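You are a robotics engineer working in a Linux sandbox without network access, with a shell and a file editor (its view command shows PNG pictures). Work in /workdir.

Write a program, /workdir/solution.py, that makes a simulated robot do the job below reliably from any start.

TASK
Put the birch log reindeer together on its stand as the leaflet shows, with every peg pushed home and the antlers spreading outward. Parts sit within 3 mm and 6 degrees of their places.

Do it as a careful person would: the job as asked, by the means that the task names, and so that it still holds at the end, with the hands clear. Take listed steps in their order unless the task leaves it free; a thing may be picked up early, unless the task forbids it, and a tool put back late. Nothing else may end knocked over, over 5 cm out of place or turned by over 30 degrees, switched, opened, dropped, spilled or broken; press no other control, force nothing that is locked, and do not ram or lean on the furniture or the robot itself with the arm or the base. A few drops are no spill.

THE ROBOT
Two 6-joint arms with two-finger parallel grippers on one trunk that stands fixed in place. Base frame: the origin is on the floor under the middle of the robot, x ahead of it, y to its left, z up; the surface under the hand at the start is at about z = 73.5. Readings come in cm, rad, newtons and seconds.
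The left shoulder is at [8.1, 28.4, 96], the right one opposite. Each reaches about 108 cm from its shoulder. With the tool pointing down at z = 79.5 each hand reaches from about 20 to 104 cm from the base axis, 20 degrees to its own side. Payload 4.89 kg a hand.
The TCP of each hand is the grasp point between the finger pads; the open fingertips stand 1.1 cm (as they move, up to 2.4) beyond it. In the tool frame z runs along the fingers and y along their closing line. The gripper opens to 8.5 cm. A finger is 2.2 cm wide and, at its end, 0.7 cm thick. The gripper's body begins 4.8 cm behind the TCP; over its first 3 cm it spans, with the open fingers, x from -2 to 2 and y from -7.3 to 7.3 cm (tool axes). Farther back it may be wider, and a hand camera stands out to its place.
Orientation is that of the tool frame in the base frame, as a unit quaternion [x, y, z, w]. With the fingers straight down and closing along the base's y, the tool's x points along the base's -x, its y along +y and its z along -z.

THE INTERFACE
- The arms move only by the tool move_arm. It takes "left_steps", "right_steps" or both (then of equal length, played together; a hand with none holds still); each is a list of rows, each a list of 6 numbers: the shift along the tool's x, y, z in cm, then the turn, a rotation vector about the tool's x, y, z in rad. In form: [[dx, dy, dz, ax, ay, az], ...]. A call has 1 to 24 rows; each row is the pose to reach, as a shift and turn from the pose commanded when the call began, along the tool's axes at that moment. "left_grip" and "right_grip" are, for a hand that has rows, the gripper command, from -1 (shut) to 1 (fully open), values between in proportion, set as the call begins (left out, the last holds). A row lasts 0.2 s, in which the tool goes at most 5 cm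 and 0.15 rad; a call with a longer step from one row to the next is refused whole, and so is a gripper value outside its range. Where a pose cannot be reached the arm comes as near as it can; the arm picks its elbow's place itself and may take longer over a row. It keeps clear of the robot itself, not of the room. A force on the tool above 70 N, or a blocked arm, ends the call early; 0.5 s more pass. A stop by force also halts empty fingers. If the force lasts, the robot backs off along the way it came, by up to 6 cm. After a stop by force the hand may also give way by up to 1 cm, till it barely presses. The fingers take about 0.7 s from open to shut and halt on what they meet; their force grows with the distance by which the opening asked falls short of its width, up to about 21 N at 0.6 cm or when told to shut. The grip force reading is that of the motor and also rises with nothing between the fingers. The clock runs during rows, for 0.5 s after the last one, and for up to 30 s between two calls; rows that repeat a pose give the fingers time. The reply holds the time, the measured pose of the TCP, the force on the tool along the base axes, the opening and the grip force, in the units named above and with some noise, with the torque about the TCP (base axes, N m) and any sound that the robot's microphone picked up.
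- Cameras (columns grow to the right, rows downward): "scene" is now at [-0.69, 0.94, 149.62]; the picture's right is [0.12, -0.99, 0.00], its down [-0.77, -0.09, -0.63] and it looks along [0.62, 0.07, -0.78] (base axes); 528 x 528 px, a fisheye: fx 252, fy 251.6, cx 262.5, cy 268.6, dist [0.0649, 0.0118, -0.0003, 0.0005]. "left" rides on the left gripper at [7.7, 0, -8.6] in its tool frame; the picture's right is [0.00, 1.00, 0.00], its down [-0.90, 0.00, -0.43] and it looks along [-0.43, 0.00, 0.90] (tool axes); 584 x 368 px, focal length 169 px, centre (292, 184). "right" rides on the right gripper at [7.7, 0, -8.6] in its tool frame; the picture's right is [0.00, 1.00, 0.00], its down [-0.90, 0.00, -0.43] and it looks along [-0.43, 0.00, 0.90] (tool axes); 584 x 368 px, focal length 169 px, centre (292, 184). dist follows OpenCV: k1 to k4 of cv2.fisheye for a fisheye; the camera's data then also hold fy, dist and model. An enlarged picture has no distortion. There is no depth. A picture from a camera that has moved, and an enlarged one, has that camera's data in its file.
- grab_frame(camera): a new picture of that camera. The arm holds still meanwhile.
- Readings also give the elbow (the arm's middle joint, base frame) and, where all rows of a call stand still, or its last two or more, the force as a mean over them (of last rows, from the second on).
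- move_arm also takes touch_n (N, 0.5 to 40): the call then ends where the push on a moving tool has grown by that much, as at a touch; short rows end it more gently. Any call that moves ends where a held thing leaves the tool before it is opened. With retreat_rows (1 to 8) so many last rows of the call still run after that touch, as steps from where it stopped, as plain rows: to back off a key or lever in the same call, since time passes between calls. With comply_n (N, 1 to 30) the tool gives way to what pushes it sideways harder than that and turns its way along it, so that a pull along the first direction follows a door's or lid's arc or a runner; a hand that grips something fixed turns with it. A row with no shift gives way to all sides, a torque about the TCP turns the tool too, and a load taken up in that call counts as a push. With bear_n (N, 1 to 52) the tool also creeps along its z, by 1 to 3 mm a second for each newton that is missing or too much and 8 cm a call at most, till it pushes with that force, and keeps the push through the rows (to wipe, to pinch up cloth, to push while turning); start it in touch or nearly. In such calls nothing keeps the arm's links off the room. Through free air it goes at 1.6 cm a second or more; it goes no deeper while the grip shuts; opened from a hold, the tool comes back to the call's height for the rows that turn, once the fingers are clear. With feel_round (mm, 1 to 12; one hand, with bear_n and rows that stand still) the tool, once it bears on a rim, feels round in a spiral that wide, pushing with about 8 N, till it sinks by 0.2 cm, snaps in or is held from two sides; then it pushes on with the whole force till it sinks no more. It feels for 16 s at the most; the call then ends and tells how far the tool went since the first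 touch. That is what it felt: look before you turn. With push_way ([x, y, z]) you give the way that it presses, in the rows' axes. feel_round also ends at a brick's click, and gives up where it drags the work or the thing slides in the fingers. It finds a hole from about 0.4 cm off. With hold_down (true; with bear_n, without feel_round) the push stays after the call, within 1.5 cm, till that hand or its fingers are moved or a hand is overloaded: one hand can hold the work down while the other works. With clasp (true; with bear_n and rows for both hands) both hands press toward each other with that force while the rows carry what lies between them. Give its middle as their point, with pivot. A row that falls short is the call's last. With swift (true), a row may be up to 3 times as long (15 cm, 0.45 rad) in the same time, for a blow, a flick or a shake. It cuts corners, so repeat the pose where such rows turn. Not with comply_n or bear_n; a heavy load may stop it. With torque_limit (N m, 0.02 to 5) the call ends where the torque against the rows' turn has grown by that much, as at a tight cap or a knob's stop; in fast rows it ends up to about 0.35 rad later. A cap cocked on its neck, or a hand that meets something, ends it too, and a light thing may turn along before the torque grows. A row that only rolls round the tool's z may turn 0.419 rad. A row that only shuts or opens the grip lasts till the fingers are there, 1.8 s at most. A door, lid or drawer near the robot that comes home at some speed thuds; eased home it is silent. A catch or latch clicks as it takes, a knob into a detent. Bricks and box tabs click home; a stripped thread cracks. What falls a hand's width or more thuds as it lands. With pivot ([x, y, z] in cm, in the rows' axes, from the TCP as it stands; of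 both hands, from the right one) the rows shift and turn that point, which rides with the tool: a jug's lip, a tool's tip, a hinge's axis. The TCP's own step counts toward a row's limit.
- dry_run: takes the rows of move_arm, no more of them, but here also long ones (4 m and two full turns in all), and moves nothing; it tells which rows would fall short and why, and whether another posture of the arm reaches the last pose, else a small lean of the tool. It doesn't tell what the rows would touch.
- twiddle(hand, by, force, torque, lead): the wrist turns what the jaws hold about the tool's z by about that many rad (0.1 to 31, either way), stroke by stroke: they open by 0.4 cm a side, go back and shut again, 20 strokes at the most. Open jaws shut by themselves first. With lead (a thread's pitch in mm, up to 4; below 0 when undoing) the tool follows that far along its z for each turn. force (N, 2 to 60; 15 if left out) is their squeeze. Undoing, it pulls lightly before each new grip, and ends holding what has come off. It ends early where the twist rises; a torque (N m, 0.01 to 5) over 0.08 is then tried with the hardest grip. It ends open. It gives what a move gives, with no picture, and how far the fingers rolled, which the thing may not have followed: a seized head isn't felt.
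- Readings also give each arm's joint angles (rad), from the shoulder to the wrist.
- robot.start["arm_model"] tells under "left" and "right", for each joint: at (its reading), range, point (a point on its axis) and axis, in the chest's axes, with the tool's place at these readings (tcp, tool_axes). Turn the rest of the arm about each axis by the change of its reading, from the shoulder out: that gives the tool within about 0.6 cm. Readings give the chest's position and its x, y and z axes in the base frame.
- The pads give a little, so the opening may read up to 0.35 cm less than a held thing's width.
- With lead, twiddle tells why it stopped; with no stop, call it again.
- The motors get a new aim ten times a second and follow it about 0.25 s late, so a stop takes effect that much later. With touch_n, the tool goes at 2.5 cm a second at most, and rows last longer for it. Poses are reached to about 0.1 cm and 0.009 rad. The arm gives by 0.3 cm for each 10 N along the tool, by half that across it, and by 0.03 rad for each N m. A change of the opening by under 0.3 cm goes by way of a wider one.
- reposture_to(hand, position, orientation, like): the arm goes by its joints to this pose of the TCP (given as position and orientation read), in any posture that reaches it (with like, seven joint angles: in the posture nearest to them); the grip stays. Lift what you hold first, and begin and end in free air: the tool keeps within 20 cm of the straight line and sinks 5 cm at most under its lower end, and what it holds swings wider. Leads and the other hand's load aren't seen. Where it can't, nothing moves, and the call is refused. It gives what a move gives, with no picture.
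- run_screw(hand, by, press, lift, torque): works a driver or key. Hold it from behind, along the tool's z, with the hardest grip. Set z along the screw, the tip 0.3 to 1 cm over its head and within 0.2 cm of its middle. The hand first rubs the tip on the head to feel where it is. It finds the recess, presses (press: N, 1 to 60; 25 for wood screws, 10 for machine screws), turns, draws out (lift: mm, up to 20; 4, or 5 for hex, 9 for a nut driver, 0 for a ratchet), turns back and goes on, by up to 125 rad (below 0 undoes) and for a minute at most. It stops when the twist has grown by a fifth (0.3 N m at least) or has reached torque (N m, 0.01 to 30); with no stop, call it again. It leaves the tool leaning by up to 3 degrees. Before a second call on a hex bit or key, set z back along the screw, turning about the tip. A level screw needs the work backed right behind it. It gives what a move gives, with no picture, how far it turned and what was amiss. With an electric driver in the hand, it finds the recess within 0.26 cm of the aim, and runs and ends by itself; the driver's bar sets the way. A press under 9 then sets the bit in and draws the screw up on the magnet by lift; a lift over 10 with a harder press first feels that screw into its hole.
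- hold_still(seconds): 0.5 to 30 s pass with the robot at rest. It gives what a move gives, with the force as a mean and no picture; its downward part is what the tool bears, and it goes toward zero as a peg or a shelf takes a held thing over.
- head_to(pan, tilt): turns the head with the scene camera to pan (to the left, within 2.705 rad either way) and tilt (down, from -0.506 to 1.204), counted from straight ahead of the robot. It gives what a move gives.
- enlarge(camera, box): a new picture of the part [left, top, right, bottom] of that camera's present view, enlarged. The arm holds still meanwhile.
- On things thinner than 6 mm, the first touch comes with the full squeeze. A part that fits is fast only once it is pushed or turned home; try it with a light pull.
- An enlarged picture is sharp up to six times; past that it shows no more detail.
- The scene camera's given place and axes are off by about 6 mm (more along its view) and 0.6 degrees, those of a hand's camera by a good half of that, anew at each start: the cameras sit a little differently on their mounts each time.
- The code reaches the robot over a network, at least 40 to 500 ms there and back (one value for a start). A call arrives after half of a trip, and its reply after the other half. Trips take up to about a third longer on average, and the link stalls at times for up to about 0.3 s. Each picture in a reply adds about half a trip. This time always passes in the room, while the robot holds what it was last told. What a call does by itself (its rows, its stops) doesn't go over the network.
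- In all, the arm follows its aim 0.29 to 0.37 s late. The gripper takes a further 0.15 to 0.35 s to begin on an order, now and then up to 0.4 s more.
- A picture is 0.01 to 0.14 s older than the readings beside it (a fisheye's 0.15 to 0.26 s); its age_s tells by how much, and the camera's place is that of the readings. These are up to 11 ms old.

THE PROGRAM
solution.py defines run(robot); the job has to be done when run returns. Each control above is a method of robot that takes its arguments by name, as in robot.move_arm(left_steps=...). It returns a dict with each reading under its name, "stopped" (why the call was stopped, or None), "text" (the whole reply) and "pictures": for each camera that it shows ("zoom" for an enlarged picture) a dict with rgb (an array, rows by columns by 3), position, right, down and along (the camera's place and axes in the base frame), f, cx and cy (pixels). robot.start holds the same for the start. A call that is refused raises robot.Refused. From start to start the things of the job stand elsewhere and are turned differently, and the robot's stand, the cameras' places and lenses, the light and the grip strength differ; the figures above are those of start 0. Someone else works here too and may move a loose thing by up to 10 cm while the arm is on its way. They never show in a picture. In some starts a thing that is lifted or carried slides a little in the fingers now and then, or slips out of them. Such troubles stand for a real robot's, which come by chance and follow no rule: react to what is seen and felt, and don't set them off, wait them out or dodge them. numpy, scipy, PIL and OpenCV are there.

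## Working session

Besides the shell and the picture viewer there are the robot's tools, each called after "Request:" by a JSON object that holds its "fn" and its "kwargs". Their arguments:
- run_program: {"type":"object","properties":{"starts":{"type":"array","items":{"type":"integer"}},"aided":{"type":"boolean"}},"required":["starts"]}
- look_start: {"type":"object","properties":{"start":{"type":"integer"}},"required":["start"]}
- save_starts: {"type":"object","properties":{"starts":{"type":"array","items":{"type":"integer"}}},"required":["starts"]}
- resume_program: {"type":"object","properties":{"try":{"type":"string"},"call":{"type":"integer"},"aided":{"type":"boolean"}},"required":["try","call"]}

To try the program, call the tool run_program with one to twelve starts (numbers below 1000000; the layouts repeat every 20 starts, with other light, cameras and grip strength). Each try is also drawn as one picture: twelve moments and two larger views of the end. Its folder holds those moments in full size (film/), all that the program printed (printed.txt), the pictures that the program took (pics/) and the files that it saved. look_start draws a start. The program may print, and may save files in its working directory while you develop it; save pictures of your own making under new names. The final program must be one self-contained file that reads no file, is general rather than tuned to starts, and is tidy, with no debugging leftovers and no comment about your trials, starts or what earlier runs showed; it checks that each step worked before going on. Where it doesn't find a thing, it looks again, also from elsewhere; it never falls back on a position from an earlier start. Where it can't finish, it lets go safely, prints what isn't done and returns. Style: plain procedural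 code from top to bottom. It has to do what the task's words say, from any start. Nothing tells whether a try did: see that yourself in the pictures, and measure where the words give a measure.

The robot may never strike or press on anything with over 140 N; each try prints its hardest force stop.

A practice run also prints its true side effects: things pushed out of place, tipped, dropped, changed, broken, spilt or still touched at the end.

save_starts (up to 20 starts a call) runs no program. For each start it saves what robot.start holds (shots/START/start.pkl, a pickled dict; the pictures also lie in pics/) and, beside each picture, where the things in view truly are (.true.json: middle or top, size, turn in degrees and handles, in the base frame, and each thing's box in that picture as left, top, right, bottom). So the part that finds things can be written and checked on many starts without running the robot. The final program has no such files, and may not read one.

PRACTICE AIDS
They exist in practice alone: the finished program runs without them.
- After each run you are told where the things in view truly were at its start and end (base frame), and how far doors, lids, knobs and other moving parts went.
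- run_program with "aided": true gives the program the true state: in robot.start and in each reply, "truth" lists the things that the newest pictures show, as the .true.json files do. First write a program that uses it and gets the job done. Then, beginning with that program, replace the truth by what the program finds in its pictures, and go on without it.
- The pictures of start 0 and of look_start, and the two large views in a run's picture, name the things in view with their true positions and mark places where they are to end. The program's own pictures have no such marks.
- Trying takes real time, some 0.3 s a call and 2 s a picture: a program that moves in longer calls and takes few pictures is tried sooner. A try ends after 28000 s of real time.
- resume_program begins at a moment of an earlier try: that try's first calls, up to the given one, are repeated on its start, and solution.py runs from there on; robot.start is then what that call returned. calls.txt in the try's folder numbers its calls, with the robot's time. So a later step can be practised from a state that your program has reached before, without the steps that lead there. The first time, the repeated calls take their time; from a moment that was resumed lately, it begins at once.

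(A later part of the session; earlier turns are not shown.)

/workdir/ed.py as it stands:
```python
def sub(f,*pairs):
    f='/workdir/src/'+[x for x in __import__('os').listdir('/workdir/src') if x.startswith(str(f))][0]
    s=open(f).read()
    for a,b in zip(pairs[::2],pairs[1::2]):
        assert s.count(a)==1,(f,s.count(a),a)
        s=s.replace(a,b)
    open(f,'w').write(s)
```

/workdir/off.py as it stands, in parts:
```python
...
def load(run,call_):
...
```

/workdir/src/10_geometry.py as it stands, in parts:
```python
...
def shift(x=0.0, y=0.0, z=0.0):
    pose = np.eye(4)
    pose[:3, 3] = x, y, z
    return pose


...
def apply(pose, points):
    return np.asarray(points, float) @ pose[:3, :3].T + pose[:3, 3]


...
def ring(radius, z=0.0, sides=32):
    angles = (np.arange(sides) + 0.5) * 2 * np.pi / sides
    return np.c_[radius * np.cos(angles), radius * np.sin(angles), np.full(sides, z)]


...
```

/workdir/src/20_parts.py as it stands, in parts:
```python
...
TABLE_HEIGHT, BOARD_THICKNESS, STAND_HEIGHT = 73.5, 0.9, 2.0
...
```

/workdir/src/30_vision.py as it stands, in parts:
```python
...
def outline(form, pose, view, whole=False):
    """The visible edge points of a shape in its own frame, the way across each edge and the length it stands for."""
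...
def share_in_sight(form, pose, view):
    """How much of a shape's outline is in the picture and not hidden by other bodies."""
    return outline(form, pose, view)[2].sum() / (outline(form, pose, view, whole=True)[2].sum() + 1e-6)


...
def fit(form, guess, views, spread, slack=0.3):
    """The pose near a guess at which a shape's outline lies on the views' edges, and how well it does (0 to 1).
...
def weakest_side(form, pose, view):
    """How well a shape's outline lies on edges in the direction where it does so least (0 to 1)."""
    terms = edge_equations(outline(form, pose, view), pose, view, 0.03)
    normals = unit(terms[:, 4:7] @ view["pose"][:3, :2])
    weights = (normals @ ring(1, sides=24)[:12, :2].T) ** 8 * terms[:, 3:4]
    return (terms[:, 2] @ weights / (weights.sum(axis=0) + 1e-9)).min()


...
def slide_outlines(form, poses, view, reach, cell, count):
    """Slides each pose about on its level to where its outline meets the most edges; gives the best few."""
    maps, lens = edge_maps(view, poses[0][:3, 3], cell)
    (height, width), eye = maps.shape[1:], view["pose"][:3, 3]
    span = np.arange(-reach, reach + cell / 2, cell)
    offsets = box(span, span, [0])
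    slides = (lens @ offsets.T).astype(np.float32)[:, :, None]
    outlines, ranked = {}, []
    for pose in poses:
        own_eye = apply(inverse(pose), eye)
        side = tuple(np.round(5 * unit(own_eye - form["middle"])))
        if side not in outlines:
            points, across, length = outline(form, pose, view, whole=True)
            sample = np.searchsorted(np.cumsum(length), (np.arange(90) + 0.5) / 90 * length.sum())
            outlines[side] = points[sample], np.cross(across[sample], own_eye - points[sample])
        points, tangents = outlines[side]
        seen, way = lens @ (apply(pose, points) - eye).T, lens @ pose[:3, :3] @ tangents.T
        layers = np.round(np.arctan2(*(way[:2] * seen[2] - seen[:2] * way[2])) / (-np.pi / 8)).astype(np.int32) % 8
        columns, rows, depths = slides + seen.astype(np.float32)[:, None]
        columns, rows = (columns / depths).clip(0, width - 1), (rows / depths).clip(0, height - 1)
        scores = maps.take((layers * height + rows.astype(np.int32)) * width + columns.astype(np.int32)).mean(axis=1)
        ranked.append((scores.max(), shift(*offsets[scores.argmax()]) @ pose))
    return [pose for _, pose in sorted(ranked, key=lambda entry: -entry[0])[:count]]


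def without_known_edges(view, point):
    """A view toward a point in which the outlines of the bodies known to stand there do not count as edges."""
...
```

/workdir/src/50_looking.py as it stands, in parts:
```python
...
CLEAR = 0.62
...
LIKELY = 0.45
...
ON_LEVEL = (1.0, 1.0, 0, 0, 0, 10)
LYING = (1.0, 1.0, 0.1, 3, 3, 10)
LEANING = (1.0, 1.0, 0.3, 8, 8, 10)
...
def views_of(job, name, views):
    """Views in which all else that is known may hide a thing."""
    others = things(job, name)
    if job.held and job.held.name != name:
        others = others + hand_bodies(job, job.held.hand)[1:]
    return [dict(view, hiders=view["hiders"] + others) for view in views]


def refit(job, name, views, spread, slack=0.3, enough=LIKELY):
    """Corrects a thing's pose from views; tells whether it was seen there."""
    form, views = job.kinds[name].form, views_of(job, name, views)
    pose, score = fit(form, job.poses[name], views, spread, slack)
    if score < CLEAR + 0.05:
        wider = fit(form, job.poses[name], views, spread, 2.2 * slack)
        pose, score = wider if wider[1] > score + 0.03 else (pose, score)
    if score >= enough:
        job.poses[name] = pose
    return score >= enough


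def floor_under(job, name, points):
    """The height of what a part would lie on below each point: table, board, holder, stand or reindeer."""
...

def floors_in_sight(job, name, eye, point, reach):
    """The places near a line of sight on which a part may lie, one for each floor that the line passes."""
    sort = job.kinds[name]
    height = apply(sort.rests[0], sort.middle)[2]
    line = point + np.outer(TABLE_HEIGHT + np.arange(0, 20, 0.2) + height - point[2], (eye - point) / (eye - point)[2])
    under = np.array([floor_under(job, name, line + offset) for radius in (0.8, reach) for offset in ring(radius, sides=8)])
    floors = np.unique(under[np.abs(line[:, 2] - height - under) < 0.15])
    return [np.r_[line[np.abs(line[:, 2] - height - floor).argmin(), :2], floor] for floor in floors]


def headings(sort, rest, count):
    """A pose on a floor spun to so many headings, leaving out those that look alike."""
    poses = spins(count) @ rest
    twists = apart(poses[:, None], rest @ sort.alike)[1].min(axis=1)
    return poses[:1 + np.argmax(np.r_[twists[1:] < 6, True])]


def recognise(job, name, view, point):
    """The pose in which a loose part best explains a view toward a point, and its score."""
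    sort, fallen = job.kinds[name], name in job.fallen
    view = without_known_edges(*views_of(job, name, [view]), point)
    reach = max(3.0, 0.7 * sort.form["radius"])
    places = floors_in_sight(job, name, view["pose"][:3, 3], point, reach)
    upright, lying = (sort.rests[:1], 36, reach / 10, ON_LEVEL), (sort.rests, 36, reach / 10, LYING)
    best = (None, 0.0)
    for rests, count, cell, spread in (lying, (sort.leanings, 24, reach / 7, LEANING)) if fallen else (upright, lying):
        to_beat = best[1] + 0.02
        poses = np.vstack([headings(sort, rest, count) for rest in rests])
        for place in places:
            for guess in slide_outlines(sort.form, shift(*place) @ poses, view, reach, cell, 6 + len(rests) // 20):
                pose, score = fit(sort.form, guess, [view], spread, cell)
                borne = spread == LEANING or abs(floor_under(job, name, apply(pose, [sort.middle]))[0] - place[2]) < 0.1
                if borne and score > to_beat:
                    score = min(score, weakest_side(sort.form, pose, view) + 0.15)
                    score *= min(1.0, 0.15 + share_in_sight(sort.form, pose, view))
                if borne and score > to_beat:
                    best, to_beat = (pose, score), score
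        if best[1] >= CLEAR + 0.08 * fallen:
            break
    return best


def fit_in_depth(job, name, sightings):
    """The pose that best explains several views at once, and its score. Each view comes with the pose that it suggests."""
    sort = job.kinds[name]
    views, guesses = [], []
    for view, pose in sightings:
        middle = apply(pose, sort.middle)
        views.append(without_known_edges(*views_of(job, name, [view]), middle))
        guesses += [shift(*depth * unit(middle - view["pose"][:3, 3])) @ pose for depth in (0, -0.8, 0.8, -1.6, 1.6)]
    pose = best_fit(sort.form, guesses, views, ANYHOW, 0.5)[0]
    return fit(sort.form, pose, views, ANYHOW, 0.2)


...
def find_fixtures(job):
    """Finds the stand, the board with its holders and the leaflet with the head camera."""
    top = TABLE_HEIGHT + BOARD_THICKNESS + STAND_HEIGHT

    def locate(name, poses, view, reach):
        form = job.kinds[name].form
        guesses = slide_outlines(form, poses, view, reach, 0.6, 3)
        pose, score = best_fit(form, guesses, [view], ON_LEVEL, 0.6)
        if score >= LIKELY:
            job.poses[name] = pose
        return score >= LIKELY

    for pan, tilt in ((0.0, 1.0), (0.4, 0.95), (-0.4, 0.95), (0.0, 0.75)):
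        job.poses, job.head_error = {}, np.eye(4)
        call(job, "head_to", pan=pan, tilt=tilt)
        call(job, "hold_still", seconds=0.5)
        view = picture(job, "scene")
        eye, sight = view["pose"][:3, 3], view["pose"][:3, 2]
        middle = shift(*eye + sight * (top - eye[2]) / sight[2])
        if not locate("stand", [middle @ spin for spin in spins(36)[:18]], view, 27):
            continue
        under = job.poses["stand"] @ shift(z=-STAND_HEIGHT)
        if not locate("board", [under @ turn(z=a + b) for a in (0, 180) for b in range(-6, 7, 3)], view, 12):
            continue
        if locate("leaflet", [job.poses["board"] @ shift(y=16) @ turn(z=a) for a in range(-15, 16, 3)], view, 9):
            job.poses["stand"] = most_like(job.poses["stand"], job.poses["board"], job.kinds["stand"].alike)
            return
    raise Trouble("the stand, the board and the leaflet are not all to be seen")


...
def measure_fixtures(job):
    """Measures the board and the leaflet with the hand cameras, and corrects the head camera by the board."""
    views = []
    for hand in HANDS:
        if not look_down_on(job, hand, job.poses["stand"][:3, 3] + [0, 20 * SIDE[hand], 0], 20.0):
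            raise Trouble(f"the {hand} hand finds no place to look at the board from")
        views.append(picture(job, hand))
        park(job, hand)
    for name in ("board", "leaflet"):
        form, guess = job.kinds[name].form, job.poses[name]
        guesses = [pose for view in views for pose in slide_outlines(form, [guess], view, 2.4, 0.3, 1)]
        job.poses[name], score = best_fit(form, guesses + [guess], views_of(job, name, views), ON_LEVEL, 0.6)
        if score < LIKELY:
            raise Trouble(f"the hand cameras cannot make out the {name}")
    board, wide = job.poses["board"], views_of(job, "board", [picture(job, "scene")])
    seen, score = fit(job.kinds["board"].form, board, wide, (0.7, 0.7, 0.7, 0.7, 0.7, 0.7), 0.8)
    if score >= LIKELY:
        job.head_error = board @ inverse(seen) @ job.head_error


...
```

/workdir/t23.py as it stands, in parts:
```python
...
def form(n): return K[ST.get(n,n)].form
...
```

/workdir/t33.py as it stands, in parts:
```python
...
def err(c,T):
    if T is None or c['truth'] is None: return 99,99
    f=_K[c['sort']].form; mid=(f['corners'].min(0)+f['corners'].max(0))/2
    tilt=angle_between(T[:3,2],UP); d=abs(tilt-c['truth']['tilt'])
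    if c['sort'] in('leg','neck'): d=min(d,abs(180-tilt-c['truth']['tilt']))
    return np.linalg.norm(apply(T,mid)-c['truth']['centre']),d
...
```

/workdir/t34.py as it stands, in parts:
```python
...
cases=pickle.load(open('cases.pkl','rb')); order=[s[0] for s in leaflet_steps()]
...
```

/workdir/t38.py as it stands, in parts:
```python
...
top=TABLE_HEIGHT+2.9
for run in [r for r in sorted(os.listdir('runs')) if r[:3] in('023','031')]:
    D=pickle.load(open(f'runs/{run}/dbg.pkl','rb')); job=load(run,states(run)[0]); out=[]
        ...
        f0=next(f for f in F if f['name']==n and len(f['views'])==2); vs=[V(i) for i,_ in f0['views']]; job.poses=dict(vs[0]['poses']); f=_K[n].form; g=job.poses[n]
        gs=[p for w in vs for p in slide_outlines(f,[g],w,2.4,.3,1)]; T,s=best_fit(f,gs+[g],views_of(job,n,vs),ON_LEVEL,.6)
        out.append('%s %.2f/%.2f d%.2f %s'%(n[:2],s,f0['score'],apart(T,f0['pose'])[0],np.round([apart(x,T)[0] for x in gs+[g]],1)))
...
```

```bash
cd /workdir; sed -i "s/if r\[:3\] in('023','031')\]/if r[:3] in('023','031') and states(r)]/" t38.py; OMP_NUM_THREADS=1 python t38.py & python t35.py b "[633,644,706,610,551,681,606,591,256,266,269,280,20,567,569,658,566,378,713,671,249]" | tail -1; wait
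```

```text
     near 3 0.64#566 0.69#378 0.70#657  | old 0
21 st 0.79/0.78 d0.01 bo 0.69/0.71 d0.02 le 0.73/0.73 d0.02 bo 0.77/0.81 d0.00 [0.3 0.3 0. ] le 0.73/0.73 d0.02 [0.2 0.2 0.1]
22 st 0.76/0.77 d0.02 bo 0.65/0.65 d0.05 le 0.70/0.70 d0.02 bo 0.75/0.78 d0.00 [0.2 0.2 0.2] le 0.68/0.70 d0.04 [0.1 0.1 0.1]
23 st 0.76/0.77 d0.00 bo 0.67/0.66 d0.02 le 0.70/0.70 d0.01 bo 0.75/0.79 d0.01 [0.1 0.3 0.1] le 0.69/0.70 d0.01 [0.2 0.1 0.1]
24 st 0.79/0.80 d0.01 bo 0.60/0.61 d0.05 le 0.65/0.65 d0.01 bo 0.75/0.78 d0.01 [0.1 0.3 0.1] le 0.71/0.73 d0.02 [0.2 0.1 0.4]
25 st 0.79/0.79 d0.01 bo 0.74/0.77 d0.02 le 0.72/0.73 d0.02 bo 0.73/0.78 d0.00 [0.3 0.2 0.1] le 0.69/0.70 d0.02 [0.1 0.1 0.2]
26 st 0.77/0.77 d0.00 bo 0.71/0.71 d0.04 le 0.70/0.69 d0.08 bo 0.73/0.78 d0.03 [0.4 0.1 0.2] le 0.70/0.71 d0.02 [0.1 0.2 0.1]
27 st 0.73/0.71 d0.01 bo 0.56/0.56 d0.04 le 0.64/0.65 d0.03 bo 0.76/0.80 d0.01 [0.1 0.4 0.4] le 0.73/0.74 d0.03 [0.2 0.2 0.1]
28 st 0.72/0.71 d0.01 bo 0.54/0.52 d0.08 le 0.65/0.65 d0.04 bo 0.70/0.77 d0.01 [0.1 0.3 0.6] le 0.69/0.71 d0.03 [0.2 0.3 0.3]
29 st 0.76/0.77 d0.02 bo 0.72/0.73 d0.03 le 0.69/0.70 d0.03 bo 0.71/0.75 d0.01 [0.2 0.1 0.1] le 0.69/0.70 d0.04 [0.1 0.2 0.1]
30 st 0.77/0.76 d0.02 bo 0.72/0.76 d0.02 le 0.72/0.73 d0.02 bo 0.78/0.82 d0.01 [0.3 0.3 0.1] le 0.72/0.73 d0.02 [0.3 0.1 0.1]
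31 st 0.77/0.78 d0.02 bo 0.71/0.71 d0.03 le 0.71/0.72 d0.02 bo 0.76/0.80 d0.01 [0.2 0.2 0.3] le 0.71/0.72 d0.02 [0.2 0.2 0.2]
43 st 0.76/0.76 d0.01 bo 0.70/0.72 d0.03 le 0.71/0.71 d0.06 bo 0.76/0.80 d0.00 [0.1 0.3 0.3] le 0.70/0.71 d0.03 [0.3 0.2 0.2]
44 st 0.66/0.65 d0.02 bo 0.52/0.51 d0.05 le 0.46/0.46 d0.01 bo 0.79/0.81 d0.00 [0.2 0.5 1.2] le 0.73/0.74 d0.01 [0.4 0.5 1.1]
45 st 0.77/0.77 d0.00 bo 0.70/0.70 d0.03 le 0.71/0.70 d0.03 bo 0.77/0.80 d0.01 [0.2 0.2 0.2] le 0.73/0.74 d0.02 [0.1 0.2 0.1]
46 st 0.79/0.79 d0.00 bo 0.69/0.69 d0.01 le 0.71/0.71 d0.01 bo 0.75/0.80 d0.01 [0. 0. 0.] le 0.71/0.72 d0.02 [0.1 0.1 0.2]
47 st 0.74/0.73 d0.02 bo 0.61/0.60 d0.07 le 0.67/0.67 d0.04 bo 0.78/0.82 d0.00 [0.3 0.2 0.3] le 0.71/0.72 d0.02 [0.2 0.5 0.1]
48 st 0.76/0.75 d0.01 bo 0.63/0.62 d0.06 le 0.69/0.69 d0.01 bo 0.77/0.82 d0.04 [0.3 0.1 0.2] le 0.73/0.74 d0.02 [0.1 0.2 0.1]
49 st 0.70/0.72 d0.02 bo 0.51/0.51 d1.05 le 0.61/0.61 d0.03 bo 0.74/0.78 d0.01 [0.3 0.2 0.3] le 0.72/0.73 d0.02 [0.2 0.2 0.3]
50 st 0.82/0.82 d0.01 bo 0.55/0.54 d0.08 le 0.59/0.58 d0.02 bo 0.76/0.80 d0.00 [0.1 0.3 0.3] le 0.70/0.72 d0.03 [0.2 0.3 0.9]
51 st 0.80/0.81 d0.02 bo 0.69/0.71 d0.06 le 0.71/0.72 d0.02 bo 0.78/0.82 d0.01 [0.1 0.3 0.3] le 0.74/0.75 d0.02 [0.2 0.3 0.3]
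52 st 0.80/0.79 d0.00 bo 0.71/0.73 d0.01 le 0.73/0.73 d0.02 bo 0.75/0.80 d0.02 [0.  0.3 0. ] le 0.69/0.71 d0.03 [0.2 0.2 0.1]
53 st 0.78/0.77 d0.00 bo 0.70/0.70 d0.02 le 0.72/0.73 d0.07 bo 0.75/0.81 d0.01 [0.2 0.2 0.2] le 0.71/0.72 d0.03 [0.2 0.3 0.1]
54 st 0.68/0.70 d0.01 bo 0.48/0.46 d1.33 le 0.54/0.55 d0.03 bo 0.76/0.79 d0.01 [0.2 0.1 0.4] le 0.66/0.68 d0.02 [0.2 0.1 0.5]
```

View /workdir/pics/a.png

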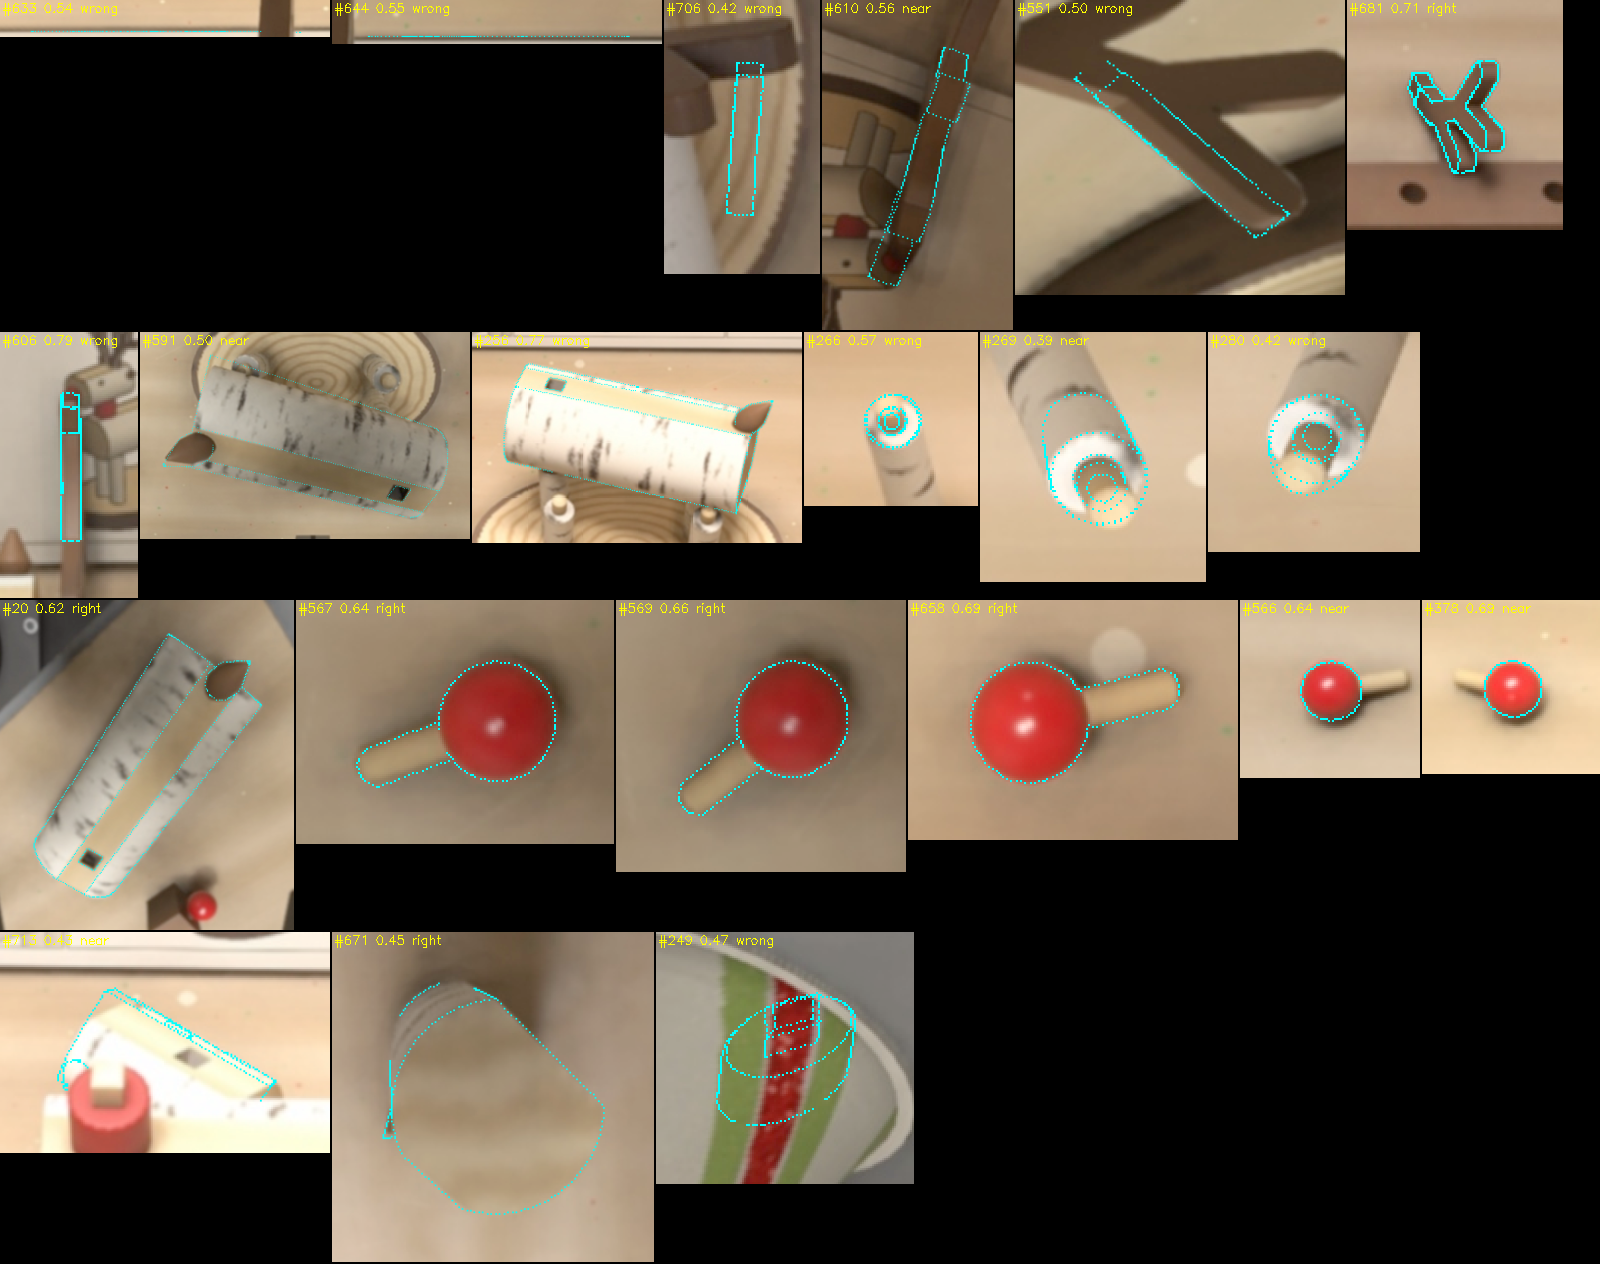

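```bash
cd /workdir; python - <<'E'
from ed import sub
sub(30,'''            outlines[side] = points[sample], np.cross(across[sample], own_eye - points[sample])
        points, tangents = outlines[side]
''','''            outlines[side] = points[sample], np.cross(across[sample], own_eye - points[sample]), length.sum()
        points, tangents, length = outlines[side]
''','ranked.append((scores.max(), shift','ranked.append(((scores.max() - scores.mean()) * length ** 0.5, shift',
'(weights.sum(axis=0) + 1e-9)','(weights.sum(axis=0) + 0.1)')
s=open('/workdir/src/50_looking.py').read()
a=s.index('def recognise'); b=s.index('def fit_in_depth')
s=s[:a]+'''def judge(form, pose, score, view):
    """How sure a fit is, given its weakest side and what of it is in sight, and how much of the view it explains."""
    score = min(score, weakest_side(form, pose, view) + 0.15) * min(1.0, 0.15 + share_in_sight(form, pose, view))
    return score, (score - 0.25) * outline(form, pose, view)[2].sum() ** 0.5


def recognise(job, name, view, point):
    """The pose in which a loose part best explains a view toward a point, and its score."""
    sort, fallen = job.kinds[name], name in job.fallen
    view = without_known_edges(*views_of(job, name, [view]), point)
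    reach = max(3.0, 0.7 * sort.form["radius"])
    places = floors_in_sight(job, name, view["pose"][:3, 3], point, reach)
    upright, lying = (sort.rests[:1], 36, reach / 10, ON_LEVEL), (sort.rests, 36, reach / 10, LYING)
    best, to_beat = (None, 0.0), 0.0
    for rests, count, cell, spread in (lying, (sort.leanings, 24, reach / 7, LEANING)) if fallen else (upright, lying):
        poses = np.vstack([headings(sort, rest, count) for rest in rests])
        for place in places:
            for guess in slide_outlines(sort.form, shift(*place) @ poses, view, reach, cell, 6 + len(rests) // 20):
                pose, score = fit(sort.form, guess, [view], spread, cell)
                borne = spread == LEANING or abs(floor_under(job, name, apply(pose, [sort.middle]))[0] - place[2]) < 0.1
                score, explained = judge(sort.form, pose, score, view) if borne and score > 0.25 else (0.0, 0.0)
                if explained > to_beat:
                    best, to_beat = (pose, score), explained
        if best[1] >= CLEAR + 0.08 * fallen:
            break
        to_beat *= 1.06
    return best


'''+s[b:]
open('/workdir/src/50_looking.py','w').write(s)
sub(50,'''        if score >= LIKELY:
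            job.poses[name] = pose
        return score >= LIKELY

    for pan''','''        if score >= enough:
            job.poses[name] = pose
        return score >= enough

    for pan''','''    def locate(name, poses, view, reach):''','''    def locate(name, poses, view, reach, enough=0.3):''',
'''view, 27):''','''view, 27, LIKELY):''','slide_outlines(form, [guess], view, 2.4, 0.3, 1)','slide_outlines(form, [guess], view, 3.6, 0.3, 1)')
E
sed -i 's/2.4,.3,1/3.6,.3,1/' t38.py; OMP_NUM_THREADS=1 python t38.py | tail -12
time ./rt c "(c['fallen'] and (c['sort'] in ('nose',) or kindof(c)=='pos' and (i%4==1 or c['sort']=='antler') or i in (633,644,706,591,590,671,256,249,269,266,280,713,721))) or (not c['fallen'] and (i%12==3 or i in (88,20)))"
```

```text
43 st 0.76/0.76 d0.01 bo 0.70/0.72 d0.03 le 0.71/0.71 d0.06 bo 0.76/0.80 d0.00 [0.1 0.3 0.3] le 0.70/0.71 d0.03 [0.3 0.2 0.2]
44 st 0.66/0.65 d0.02 bo 0.52/0.51 d0.05 le 0.46/0.46 d0.01 bo 0.79/0.81 d0.00 [0.2 0.5 1.2] le 0.73/0.74 d0.01 [0.4 0.5 1.1]
45 st 0.77/0.77 d0.00 bo 0.70/0.70 d0.03 le 0.71/0.70 d0.03 bo 0.77/0.80 d0.01 [0.2 0.2 0.2] le 0.73/0.74 d0.02 [0.1 0.2 0.1]
46 st 0.79/0.79 d0.00 bo 0.69/0.69 d0.01 le 0.71/0.71 d0.01 bo 0.75/0.80 d0.01 [0. 0. 0.] le 0.71/0.72 d0.02 [0.1 0.1 0.2]
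47 st 0.74/0.73 d0.02 bo 0.61/0.60 d0.07 le 0.67/0.67 d0.04 bo 0.78/0.82 d0.00 [0.3 0.2 0.3] le 0.71/0.72 d0.02 [0.2 0.5 0.1]
48 st 0.76/0.75 d0.01 bo 0.63/0.62 d0.06 le 0.69/0.69 d0.01 bo 0.77/0.82 d0.04 [0.3 0.1 0.2] le 0.73/0.74 d0.02 [0.1 0.2 0.1]
49 st 0.70/0.72 d0.02 bo 0.51/0.51 d1.05 le 0.61/0.61 d0.03 bo 0.74/0.78 d0.01 [0.3 0.2 0.3] le 0.72/0.73 d0.02 [0.2 0.2 0.3]
50 st 0.82/0.82 d0.01 bo 0.55/0.54 d0.08 le 0.59/0.58 d0.02 bo 0.76/0.80 d0.00 [0.1 0.3 0.3] le 0.70/0.72 d0.03 [0.2 0.3 0.9]
51 st 0.80/0.81 d0.02 bo 0.69/0.71 d0.06 le 0.71/0.72 d0.02 bo 0.78/0.82 d0.01 [0.1 0.3 0.3] le 0.74/0.75 d0.02 [0.2 0.3 0.3]
52 st 0.80/0.79 d0.00 bo 0.71/0.73 d0.01 le 0.73/0.73 d0.02 bo 0.75/0.80 d0.02 [0.  0.3 0. ] le 0.69/0.71 d0.03 [0.2 0.2 0.1]
53 st 0.78/0.77 d0.00 bo 0.70/0.70 d0.02 le 0.72/0.73 d0.07 bo 0.75/0.81 d0.01 [0.2 0.2 0.2] le 0.71/0.72 d0.03 [0.2 0.3 0.1]
54 st 0.68/0.70 d0.01 bo 0.48/0.46 d1.33 le 0.54/0.55 d0.03 bo 0.76/0.79 d0.01 [0.2 0.1 0.4] le 0.66/0.68 d0.02 [0.2 0.1 0.5]
antler F look hand n 15 time mean 6.4 max 21.5
     right 9 0.66#612 0.69#365 0.70#611 0.75#533 0.78#534 0.78#608  | old 8 0.68 0.68 0.71 0.74 0.79
     near 3 0.59#609 0.60#610 0.74#607  | old 4 0.57 0.64 0.66 0.71
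     wrong 3 0.38#706 0.00#644 0.00#633  | old 3 0.68 0.55 0.53
antler F seek hand n 1 time mean 7.9 max 7.9
     wrong 1 0.41#551  | old 1 0.27
     missed [551]
antler F seek scene n 5 time mean 6.3 max 18.9
     right 4 0.71#681 0.72#532 0.74#697 0.84#363  | old 3 0.76 0.76 0.85
     near 1 0.70#606  | old 2 0.41 0.67
body - look hand n 5 time mean 2.3 max 6.2
     right 4 0.62#20 0.67#231 0.69#51 0.69#255  | old 4 0.65 0.72 0.72 0.75
     wrong 1 0.35#88  | old 1 0.64
body - seek scene n 4 time mean 4.2 max 6.6
     right 1 0.76#555  | old 1 0.77
     wrong 3 0.00#135 0.00#99 0.00#27  | old 3 0.29 0.25 0.23
body F look hand n 9 time mean 8.1 max 28.6
     right 8 0.45#671 0.72#233 0.72#445 0.73#590 0.73#593 0.76#373  | old 9 0.5 0.75 0.78 0.78 0.78
     near 1 0.50#591  | old 0
body F seek scene n 4 time mean 14.8 max 28.9
     right 2 0.77#521 0.78#589  | old 2 0.76 0.81
     near 1 0.59#621  | old 1 0.63
     wrong 1 0.72#256  | old 1 0.61
     missed [256]
head - look hand n 2 time mean 1.2 max 1.4
     right 2 0.76#159 0.79#375  | old 2 0.79 0.8
head - seek scene n 6 time mean 2.2 max 4.4
     right 3 0.68#87 0.70#519 0.80#123  | old 3 0.71 0.73 0.82
     wrong 3 0.33#63 0.28#39 0.00#3  | old 3 0.3 0.28 0.25
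head F look hand n 10 time mean 3.3 max 8.5
     right 10 0.62#377 0.70#629 0.74#361 0.75#677 0.76#625 0.77#117  | old 10 0.69 0.71 0.76 0.78 0.78
head F seek hand n 1 time mean 10.6 max 10.6
     right 1 0.81#721  | old 0
     near 0   | old 1 0.5
head F seek scene n 1 time mean 14.7 max 14.7
     near 1 0.40#713  | old 1 0.43
     missed [713]
leg F look hand n 9 time mean 1.8 max 2.2
     right 9 0.53#477 0.53#493 0.62#577 0.63#457 0.67#333 0.67#341  | old 7 0.54 0.54 0.56 0.62 0.66
     wrong 0   | old 2 0.23 0.22
leg F seek hand n 8 time mean 1.7 max 2.2
     right 4 0.55#465 0.64#481 0.68#485 0.71#489  | old 4 0.53 0.64 0.68 0.72
     near 1 0.39#269  | old 0
     wrong 3 0.42#280 0.36#305 0.36#277  | old 4 0.37 0.33 0.28 0.28
     missed [269, 277, 280, 305]
leg F seek scene n 4 time mean 1.5 max 2.2
     right 3 0.70#585 0.73#369 0.77#389  | old 3 0.7 0.74 0.77
     wrong 1 0.57#266  | old 1 0.35
     missed [266]
neck - look hand n 3 time mean 1.3 max 2.1
     right 3 0.72#711 0.74#651 0.76#639  | old 3 0.72 0.74 0.75
neck - seek scene n 8 time mean 1.2 max 1.9
     right 8 0.55#147 0.66#75 0.66#387 0.67#111 0.68#243 0.69#171  | old 8 0.66 0.68 0.68 0.7 0.71
neck F look hand n 5 time mean 3.9 max 5.6
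     right 5 0.65#653 0.66#509 0.68#541 0.69#529 0.69#561  | old 5 0.66 0.67 0.69 0.69 0.7
neck F seek hand n 4 time mean 4.2 max 5.6
     right 3 0.64#425 0.66#413 0.70#421  | old 0
     wrong 1 0.46#249  | old 4 0.27 0.24 0.23 0.22
neck F seek scene n 1 time mean 6.1 max 6.1
     right 1 0.68#441  | old 0
     wrong 0   | old 1 0.37
nose F look hand n 11 time mean 0.9 max 1.9
     right 8 0.72#660 0.78#241 0.78#568 0.79#570 0.82#401 0.82#659  | old 10 0.78 0.82 0.83 0.85 0.85
     near 3 0.68#567 0.71#569 0.73#658  | old 1 0.85
nose F seek hand n 1 time mean 0.8 max 0.8
     right 1 0.70#400  | old 1 0.75
nose F seek scene n 4 time mean 1.8 max 2.0
     right 3 0.58#240 0.63#566 0.65#378  | old 4 0.61 0.63 0.68 0.69
     near 1 0.67#657  | old 0
real	4m38.571s
user	8m12.027s
sys	0m1.214s
```

```bash
cd /workdir; python t35.py c "[567,569,658,657,607,609,610,606,551,591,621,266,269,277,147]" | tail -1; python - <<'E'
import sys; sys.argv=sys.argv[:1]
exec(open('/workdir/t34.py').read())
R={}
for f in glob.glob('res_c_*.pkl'): R.update(pickle.load(open(f,'rb')))
for i in (567,569,658,657,607,609,610,606,551,591,621,266,269,277): print(i,cases[i]['run'],np.round(err(cases[i],R[i][0]),1),cases[i]['truth']['centre'],cases[i]['truth']['tilt'],cases[i]['point'])
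E
```

```text
     near 1 0.67#657  | old 0
567 031_start46 [ 0.2 39. ] [42.7, 22.2, 75.1] 74 [42.647 22.706 75.173]
569 031_start46 [ 0.1 48.5] [42.7, 22.2, 75.1] 74 [42.611 22.673 75.095]
658 031_start51 [ 0.  28.5] [56.3, 20.3, 75.1] 74 [56.561 19.908 75.192]
657 031_start51 [ 0.1 15.7] [56.3, 20.3, 75.1] 74 [57.367 19.79  74.436]
607 031_start48 [ 1.4 61.9] [57.4, 7.1, 77.6] 156 [59.096  7.236 75.832]
609 031_start48 [ 1.5 47.4] [57.4, 7.1, 77.6] 156 [58.366  7.073 76.785]
610 031_start48 [ 1.2 52.4] [57.4, 7.1, 77.6] 156 [58.637  7.124 77.198]
606 031_start48 [ 0.9 91.7] [57.4, 7.1, 77.6] 156 [56.434  6.986 74.469]
551 031_start45 [ 3.1 46.6] [59.5, -7.6, 76.8] 107 [54.549 -3.846 74.433]
591 031_start47 [0.8 5.2] [44.9, 9.8, 85.5] 13 [44.805 10.179 84.555]
621 031_start49 [0.9 2.5] [42.6, -0.4, 85.4] 0 [51.167 -0.363 74.42 ]
266 024_start35 [ 3.6 36.2] [45.7, 16.0, 78.5] 0 [49.417 16.822 75.22 ]
269 024_start35 [ 2.2 31. ] [45.7, 16.0, 78.5] 0 [49.786 17.903 75.22 ]
277 024_start35 [ 4.6 48.5] [45.7, 16.0, 78.5] 0 [45.908 22.499 75.22 ]
```

View /workdir/pics/a.png

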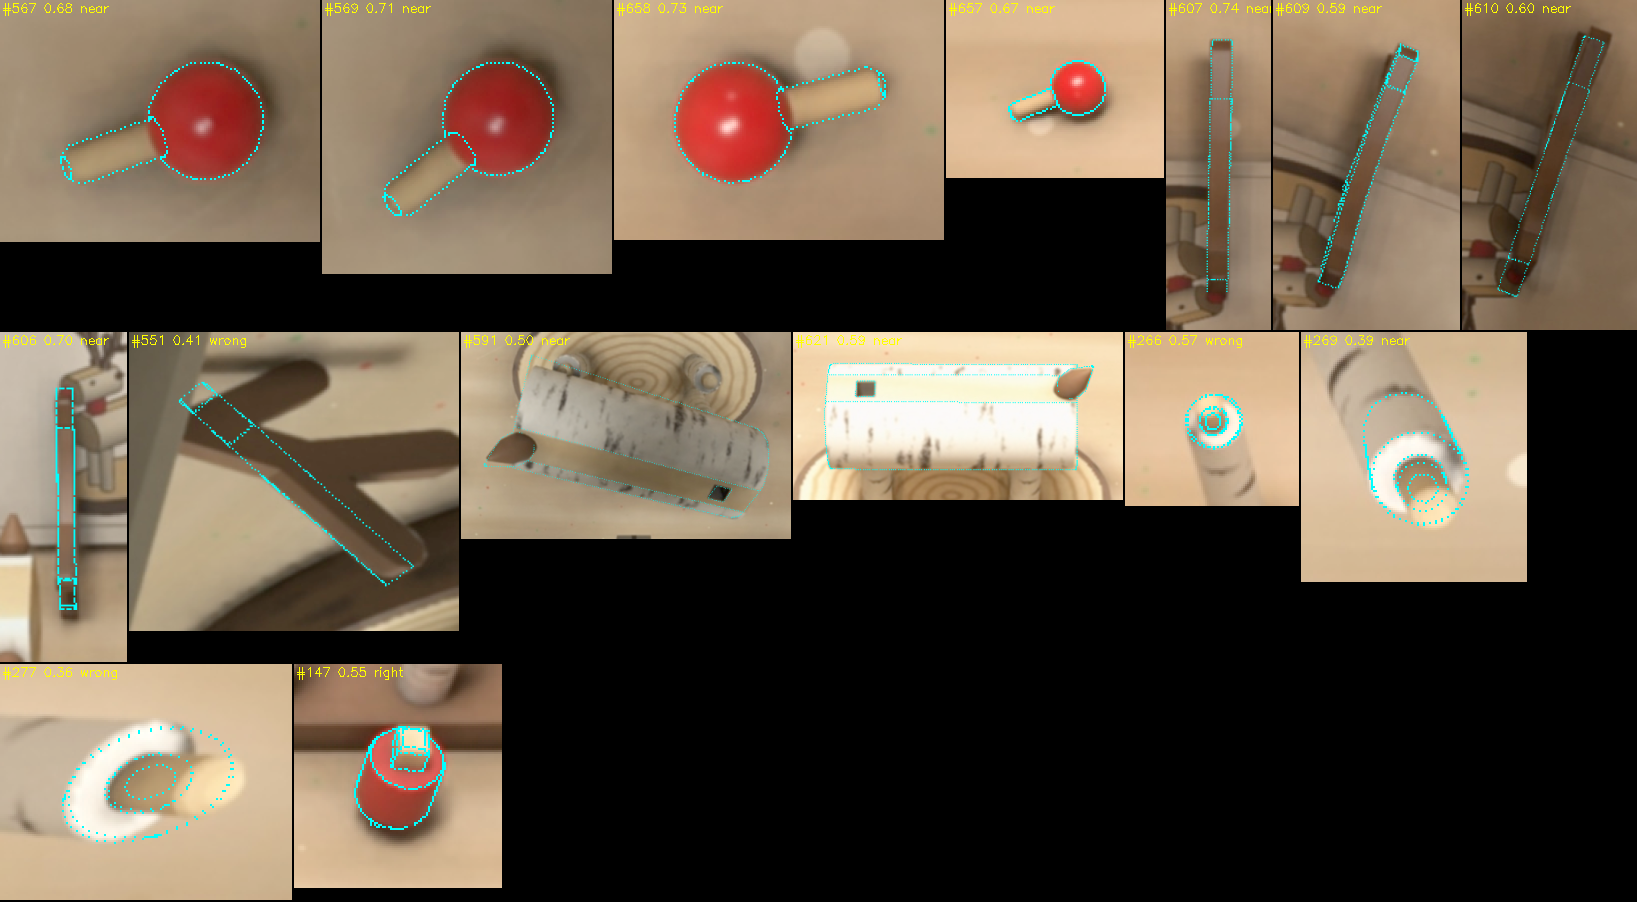

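```bash
cd /workdir; python - <<'E'
from ed import sub
s=open('/workdir/src/50_looking.py').read()
a=s.index('def floors_in_sight'); b=s.index('def headings')
s=s[:a]+'''def on_sight_line(eye, point, heights):
    return point + np.multiply.outer(heights - point[2], (eye - point) / (eye - point)[2])


def floors_in_sight(job, name, eye, point, reach):
    """The heights of the floors near a line of sight on which a part may lie."""
    sort, levels = job.kinds[name], TABLE_HEIGHT + np.arange(0, 20, 0.2)
    line = on_sight_line(eye, point, levels + apply(sort.rests[0], sort.middle)[2])
    under = np.array([floor_under(job, name, line + offset) for radius in (0.8, reach) for offset in ring(radius, sides=8)])
    return np.unique(under[np.abs(levels - under) < 0.15])


'''+s[b:]
open('/workdir/src/50_looking.py','w').write(s)
sub(50,'''    reach = max(3.0, 0.7 * sort.form["radius"])
    places = floors_in_sight(job, name, view["pose"][:3, 3], point, reach)
''','''    eye, reach = view["pose"][:3, 3], max(3.0, 0.7 * sort.form["radius"])
''','''        poses = np.vstack([headings(sort, rest, count) for rest in rests])
        for place in places:
            for guess in slide_outlines(sort.form, shift(*place) @ poses, view, reach, cell, 6 + len(rests) // 20):
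''','''        for floor in floors_in_sight(job, name, eye, point, reach):
            places = on_sight_line(eye, point, floor + np.array([apply(rest, sort.middle)[2] for rest in rests]))
            poses = np.vstack([shift(*place[:2], floor) @ headings(sort, rest, count) for place, rest in zip(places, rests)])
            for guess in slide_outlines(sort.form, poses, view, reach, cell, 6 + len(rests) // 20):
''','[0] - place[2]) < 0.1','[0] - floor) < 0.1')
E
./fl 031_start53 354 362; ./fl 031_start47 120 135; ./fl 031_start47 150 162;  ./rt d "i in (551,266,269,277,280,305,256,621,589,713,681,697,363,441,75,555,87)"
```

```text
#355 fit88 head [82, 84] 0.74 [53.16 22.4 74.36 0.02 0.37 29.14] d [-0.03 0.02 -0.06 -0.17 0.23 0.05]
#355 fit89 head [84] 0.71 [53.18 22.4 74.36 0.02 0.37 29.1] d [0.02 0.01 0 0 0 -0.04]
#356 move left 1 {'left_grip': -1.0} [53.32 22.52 77.3 0.16 0 -151.15] w 3.98 
#357 move left 4 {'touch_n': 10} [53.38 22.62 79.52 0.16 0 -151.15] w 3.98 
#357 push_home neck
#359 move left 12 {} [53.27 22.4 95.07 0.15 0 -138.42] w 0.0 STOP 10 the held thing left t
#359 FORCED DROP head 12 37
#359 !! call move_arm was refused: row 1 steps farther than a row can; nothing moved
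#359 recover
#359 put_back
#361 move left 18 {} [50.39 26.02 79.71 -0.23 0.23 -0.23] w 0.0 
#361 !! carry_to the head has left the fingers
#361 withdraw
#362 move left 6 {'touch_n': 10} [50.29 26.06 83.78 -0.23 0.23 -0.34] w 0.0 
#120 move left 17 {} [58.14 2.84 97.2 0.11 0.23 0.] w 8.52 
#122 fit33 leg [36] 0.62 [57.54 -0.19 75.24 -5.74 -117.58 -112.99] d [0.49 -2.96 0 0 0 0.]
#122 look_down_on left leg 1
#124 move left 4 {} [57.95 2.64 86.15 0.11 -0.11 0.] w 8.52 
#126 fit34 leg [37] 0.82 [56.54 5.75 75.23 89.2 -5.95 20.32] d [-0.52 2.99 0.04 0 0 0.]
#126 mount leg 1
#127 move left 1 {'left_grip': -0.45882352941176474} [57.95 2.65 86.17 0.11 -0.23 0.11] w 2.28 
#129 move left 11 {} [56.08 7.64 82.11 -10.27 -14.9 -80.78] w 2.28 
#129 plan leg 1 left w1.60 open 2.3 lean 16 75 cost 17.1
#129 pick leg 1
#131 fit35 leg [37, 38] 0.72 [56.56 5.75 75.18 89.86 -4.99 19.65] d [0.02 0 -0.05 0.46 1.11 0.25]
#131 fit36 leg [38] 0.67 [56.56 5.74 75.18 89.88 -4.8 19.84] d [0 -0.01 0 0 0 0.24]
#132 move left 8 {'touch_n': 5} [56.39 6.22 77.43 -10 -13.25 -80.24] w 2.28 STOP 8 the force on the tool
#133 move left 8 {} [56.15 7.59 82.24 -10 -13.25 -80.24] w 2.28 
#133 !! pick the fingers did not get round the leg 1: stopped in row 8 (left hand): the force on the tool changed by as much as was asked; the command
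#133 recover
#133 withdraw
#134 move left 6 {'touch_n': 10} [56.18 7.51 86.23 -10 -13.25 -80.24] w 2.28 
#151 move right 4 {} [58.27 2.85 86.12 0.11 0.11 0.] w 0.02 
#153 fit43 leg [49] 0.71 [57.53 -0.19 75.27 -6.21 -117.62 -112.65] d [0.44 -2.98 0.09 0 0 0.]
#153 mount leg 1
#154 move right 1 {'right_grip': -0.45882352941176474} [58.26 2.87 86.13 0.11 0 0.] w 2.27 
#156 move right 13 {} [56.18 7.5 82.04 -14.09 12.52 98.24] w 2.27 
#156 plan leg 1 right w1.60 open 2.3 lean 16 75 cost 20.9
#156 pick leg 1
#158 fit44 leg [49, 50] 0.69 [57.52 -0.2 75.29 -7.17 -116.19 -112.29] d [0 -0.01 0.02 0.45 1.43 0.29]
#158 fit45 leg [50] 0.74 [57.53 -0.21 75.29 -7.11 -116.17 -112.25] d [0.01 -0.01 0 0 0 0.06]
#159 move right 8 {'touch_n': 5} [56.56 6.35 77.65 -12.94 12.55 98.96] w 2.27 STOP 8 the force on the tool
#160 move right 8 {} [56.34 7.77 82.5 -12.81 12.68 98.96] w 2.27 
#160 !! pick the fingers did not get round the leg 1: stopped in row 8 (right hand): the force on the tool changed by as much as was asked; the comman
#160 recover
#160 withdraw
#161 move right 6 {'touch_n': 10} [56.35 7.74 86.58 -12.81 12.55 98.96] w 2.27 
antler F seek hand n 1 time mean 7.7 max 7.7
     near 1 0.53#551  | old 0
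     wrong 0   | old 1 0.27
antler F seek scene n 3 time mean 5.7 max 13.5
     right 3 0.71#681 0.74#697 0.84#363  | old 2 0.76 0.85
     near 0   | old 1 0.41
body - seek scene n 1 time mean 1.4 max 1.4
     right 1 0.76#555  | old 1 0.77
body F seek scene n 3 time mean 22.0 max 30.1
     right 1 0.78#589  | old 1 0.76
     near 1 0.59#621  | old 1 0.63
     wrong 1 0.72#256  | old 1 0.61
     missed [256]
head - seek scene n 1 time mean 1.1 max 1.1
     right 1 0.68#87  | old 1 0.71
head F seek scene n 1 time mean 14.5 max 14.5
     near 1 0.32#713  | old 1 0.43
     missed [713]
leg F seek hand n 4 time mean 2.1 max 2.2
     right 4 0.52#277 0.54#305 0.57#269 0.64#280  | old 0
     wrong 0   | old 4 0.37 0.33 0.28 0.28
leg F seek scene n 1 time mean 1.9 max 1.9
     right 1 0.62#266  | old 0
     wrong 0   | old 1 0.35
neck - seek scene n 1 time mean 0.9 max 0.9
     right 1 0.66#75  | old 1 0.68
neck F seek scene n 1 time mean 7.8 max 7.8
     right 1 0.64#441  | old 0
     wrong 0   | old 1 0.37
```

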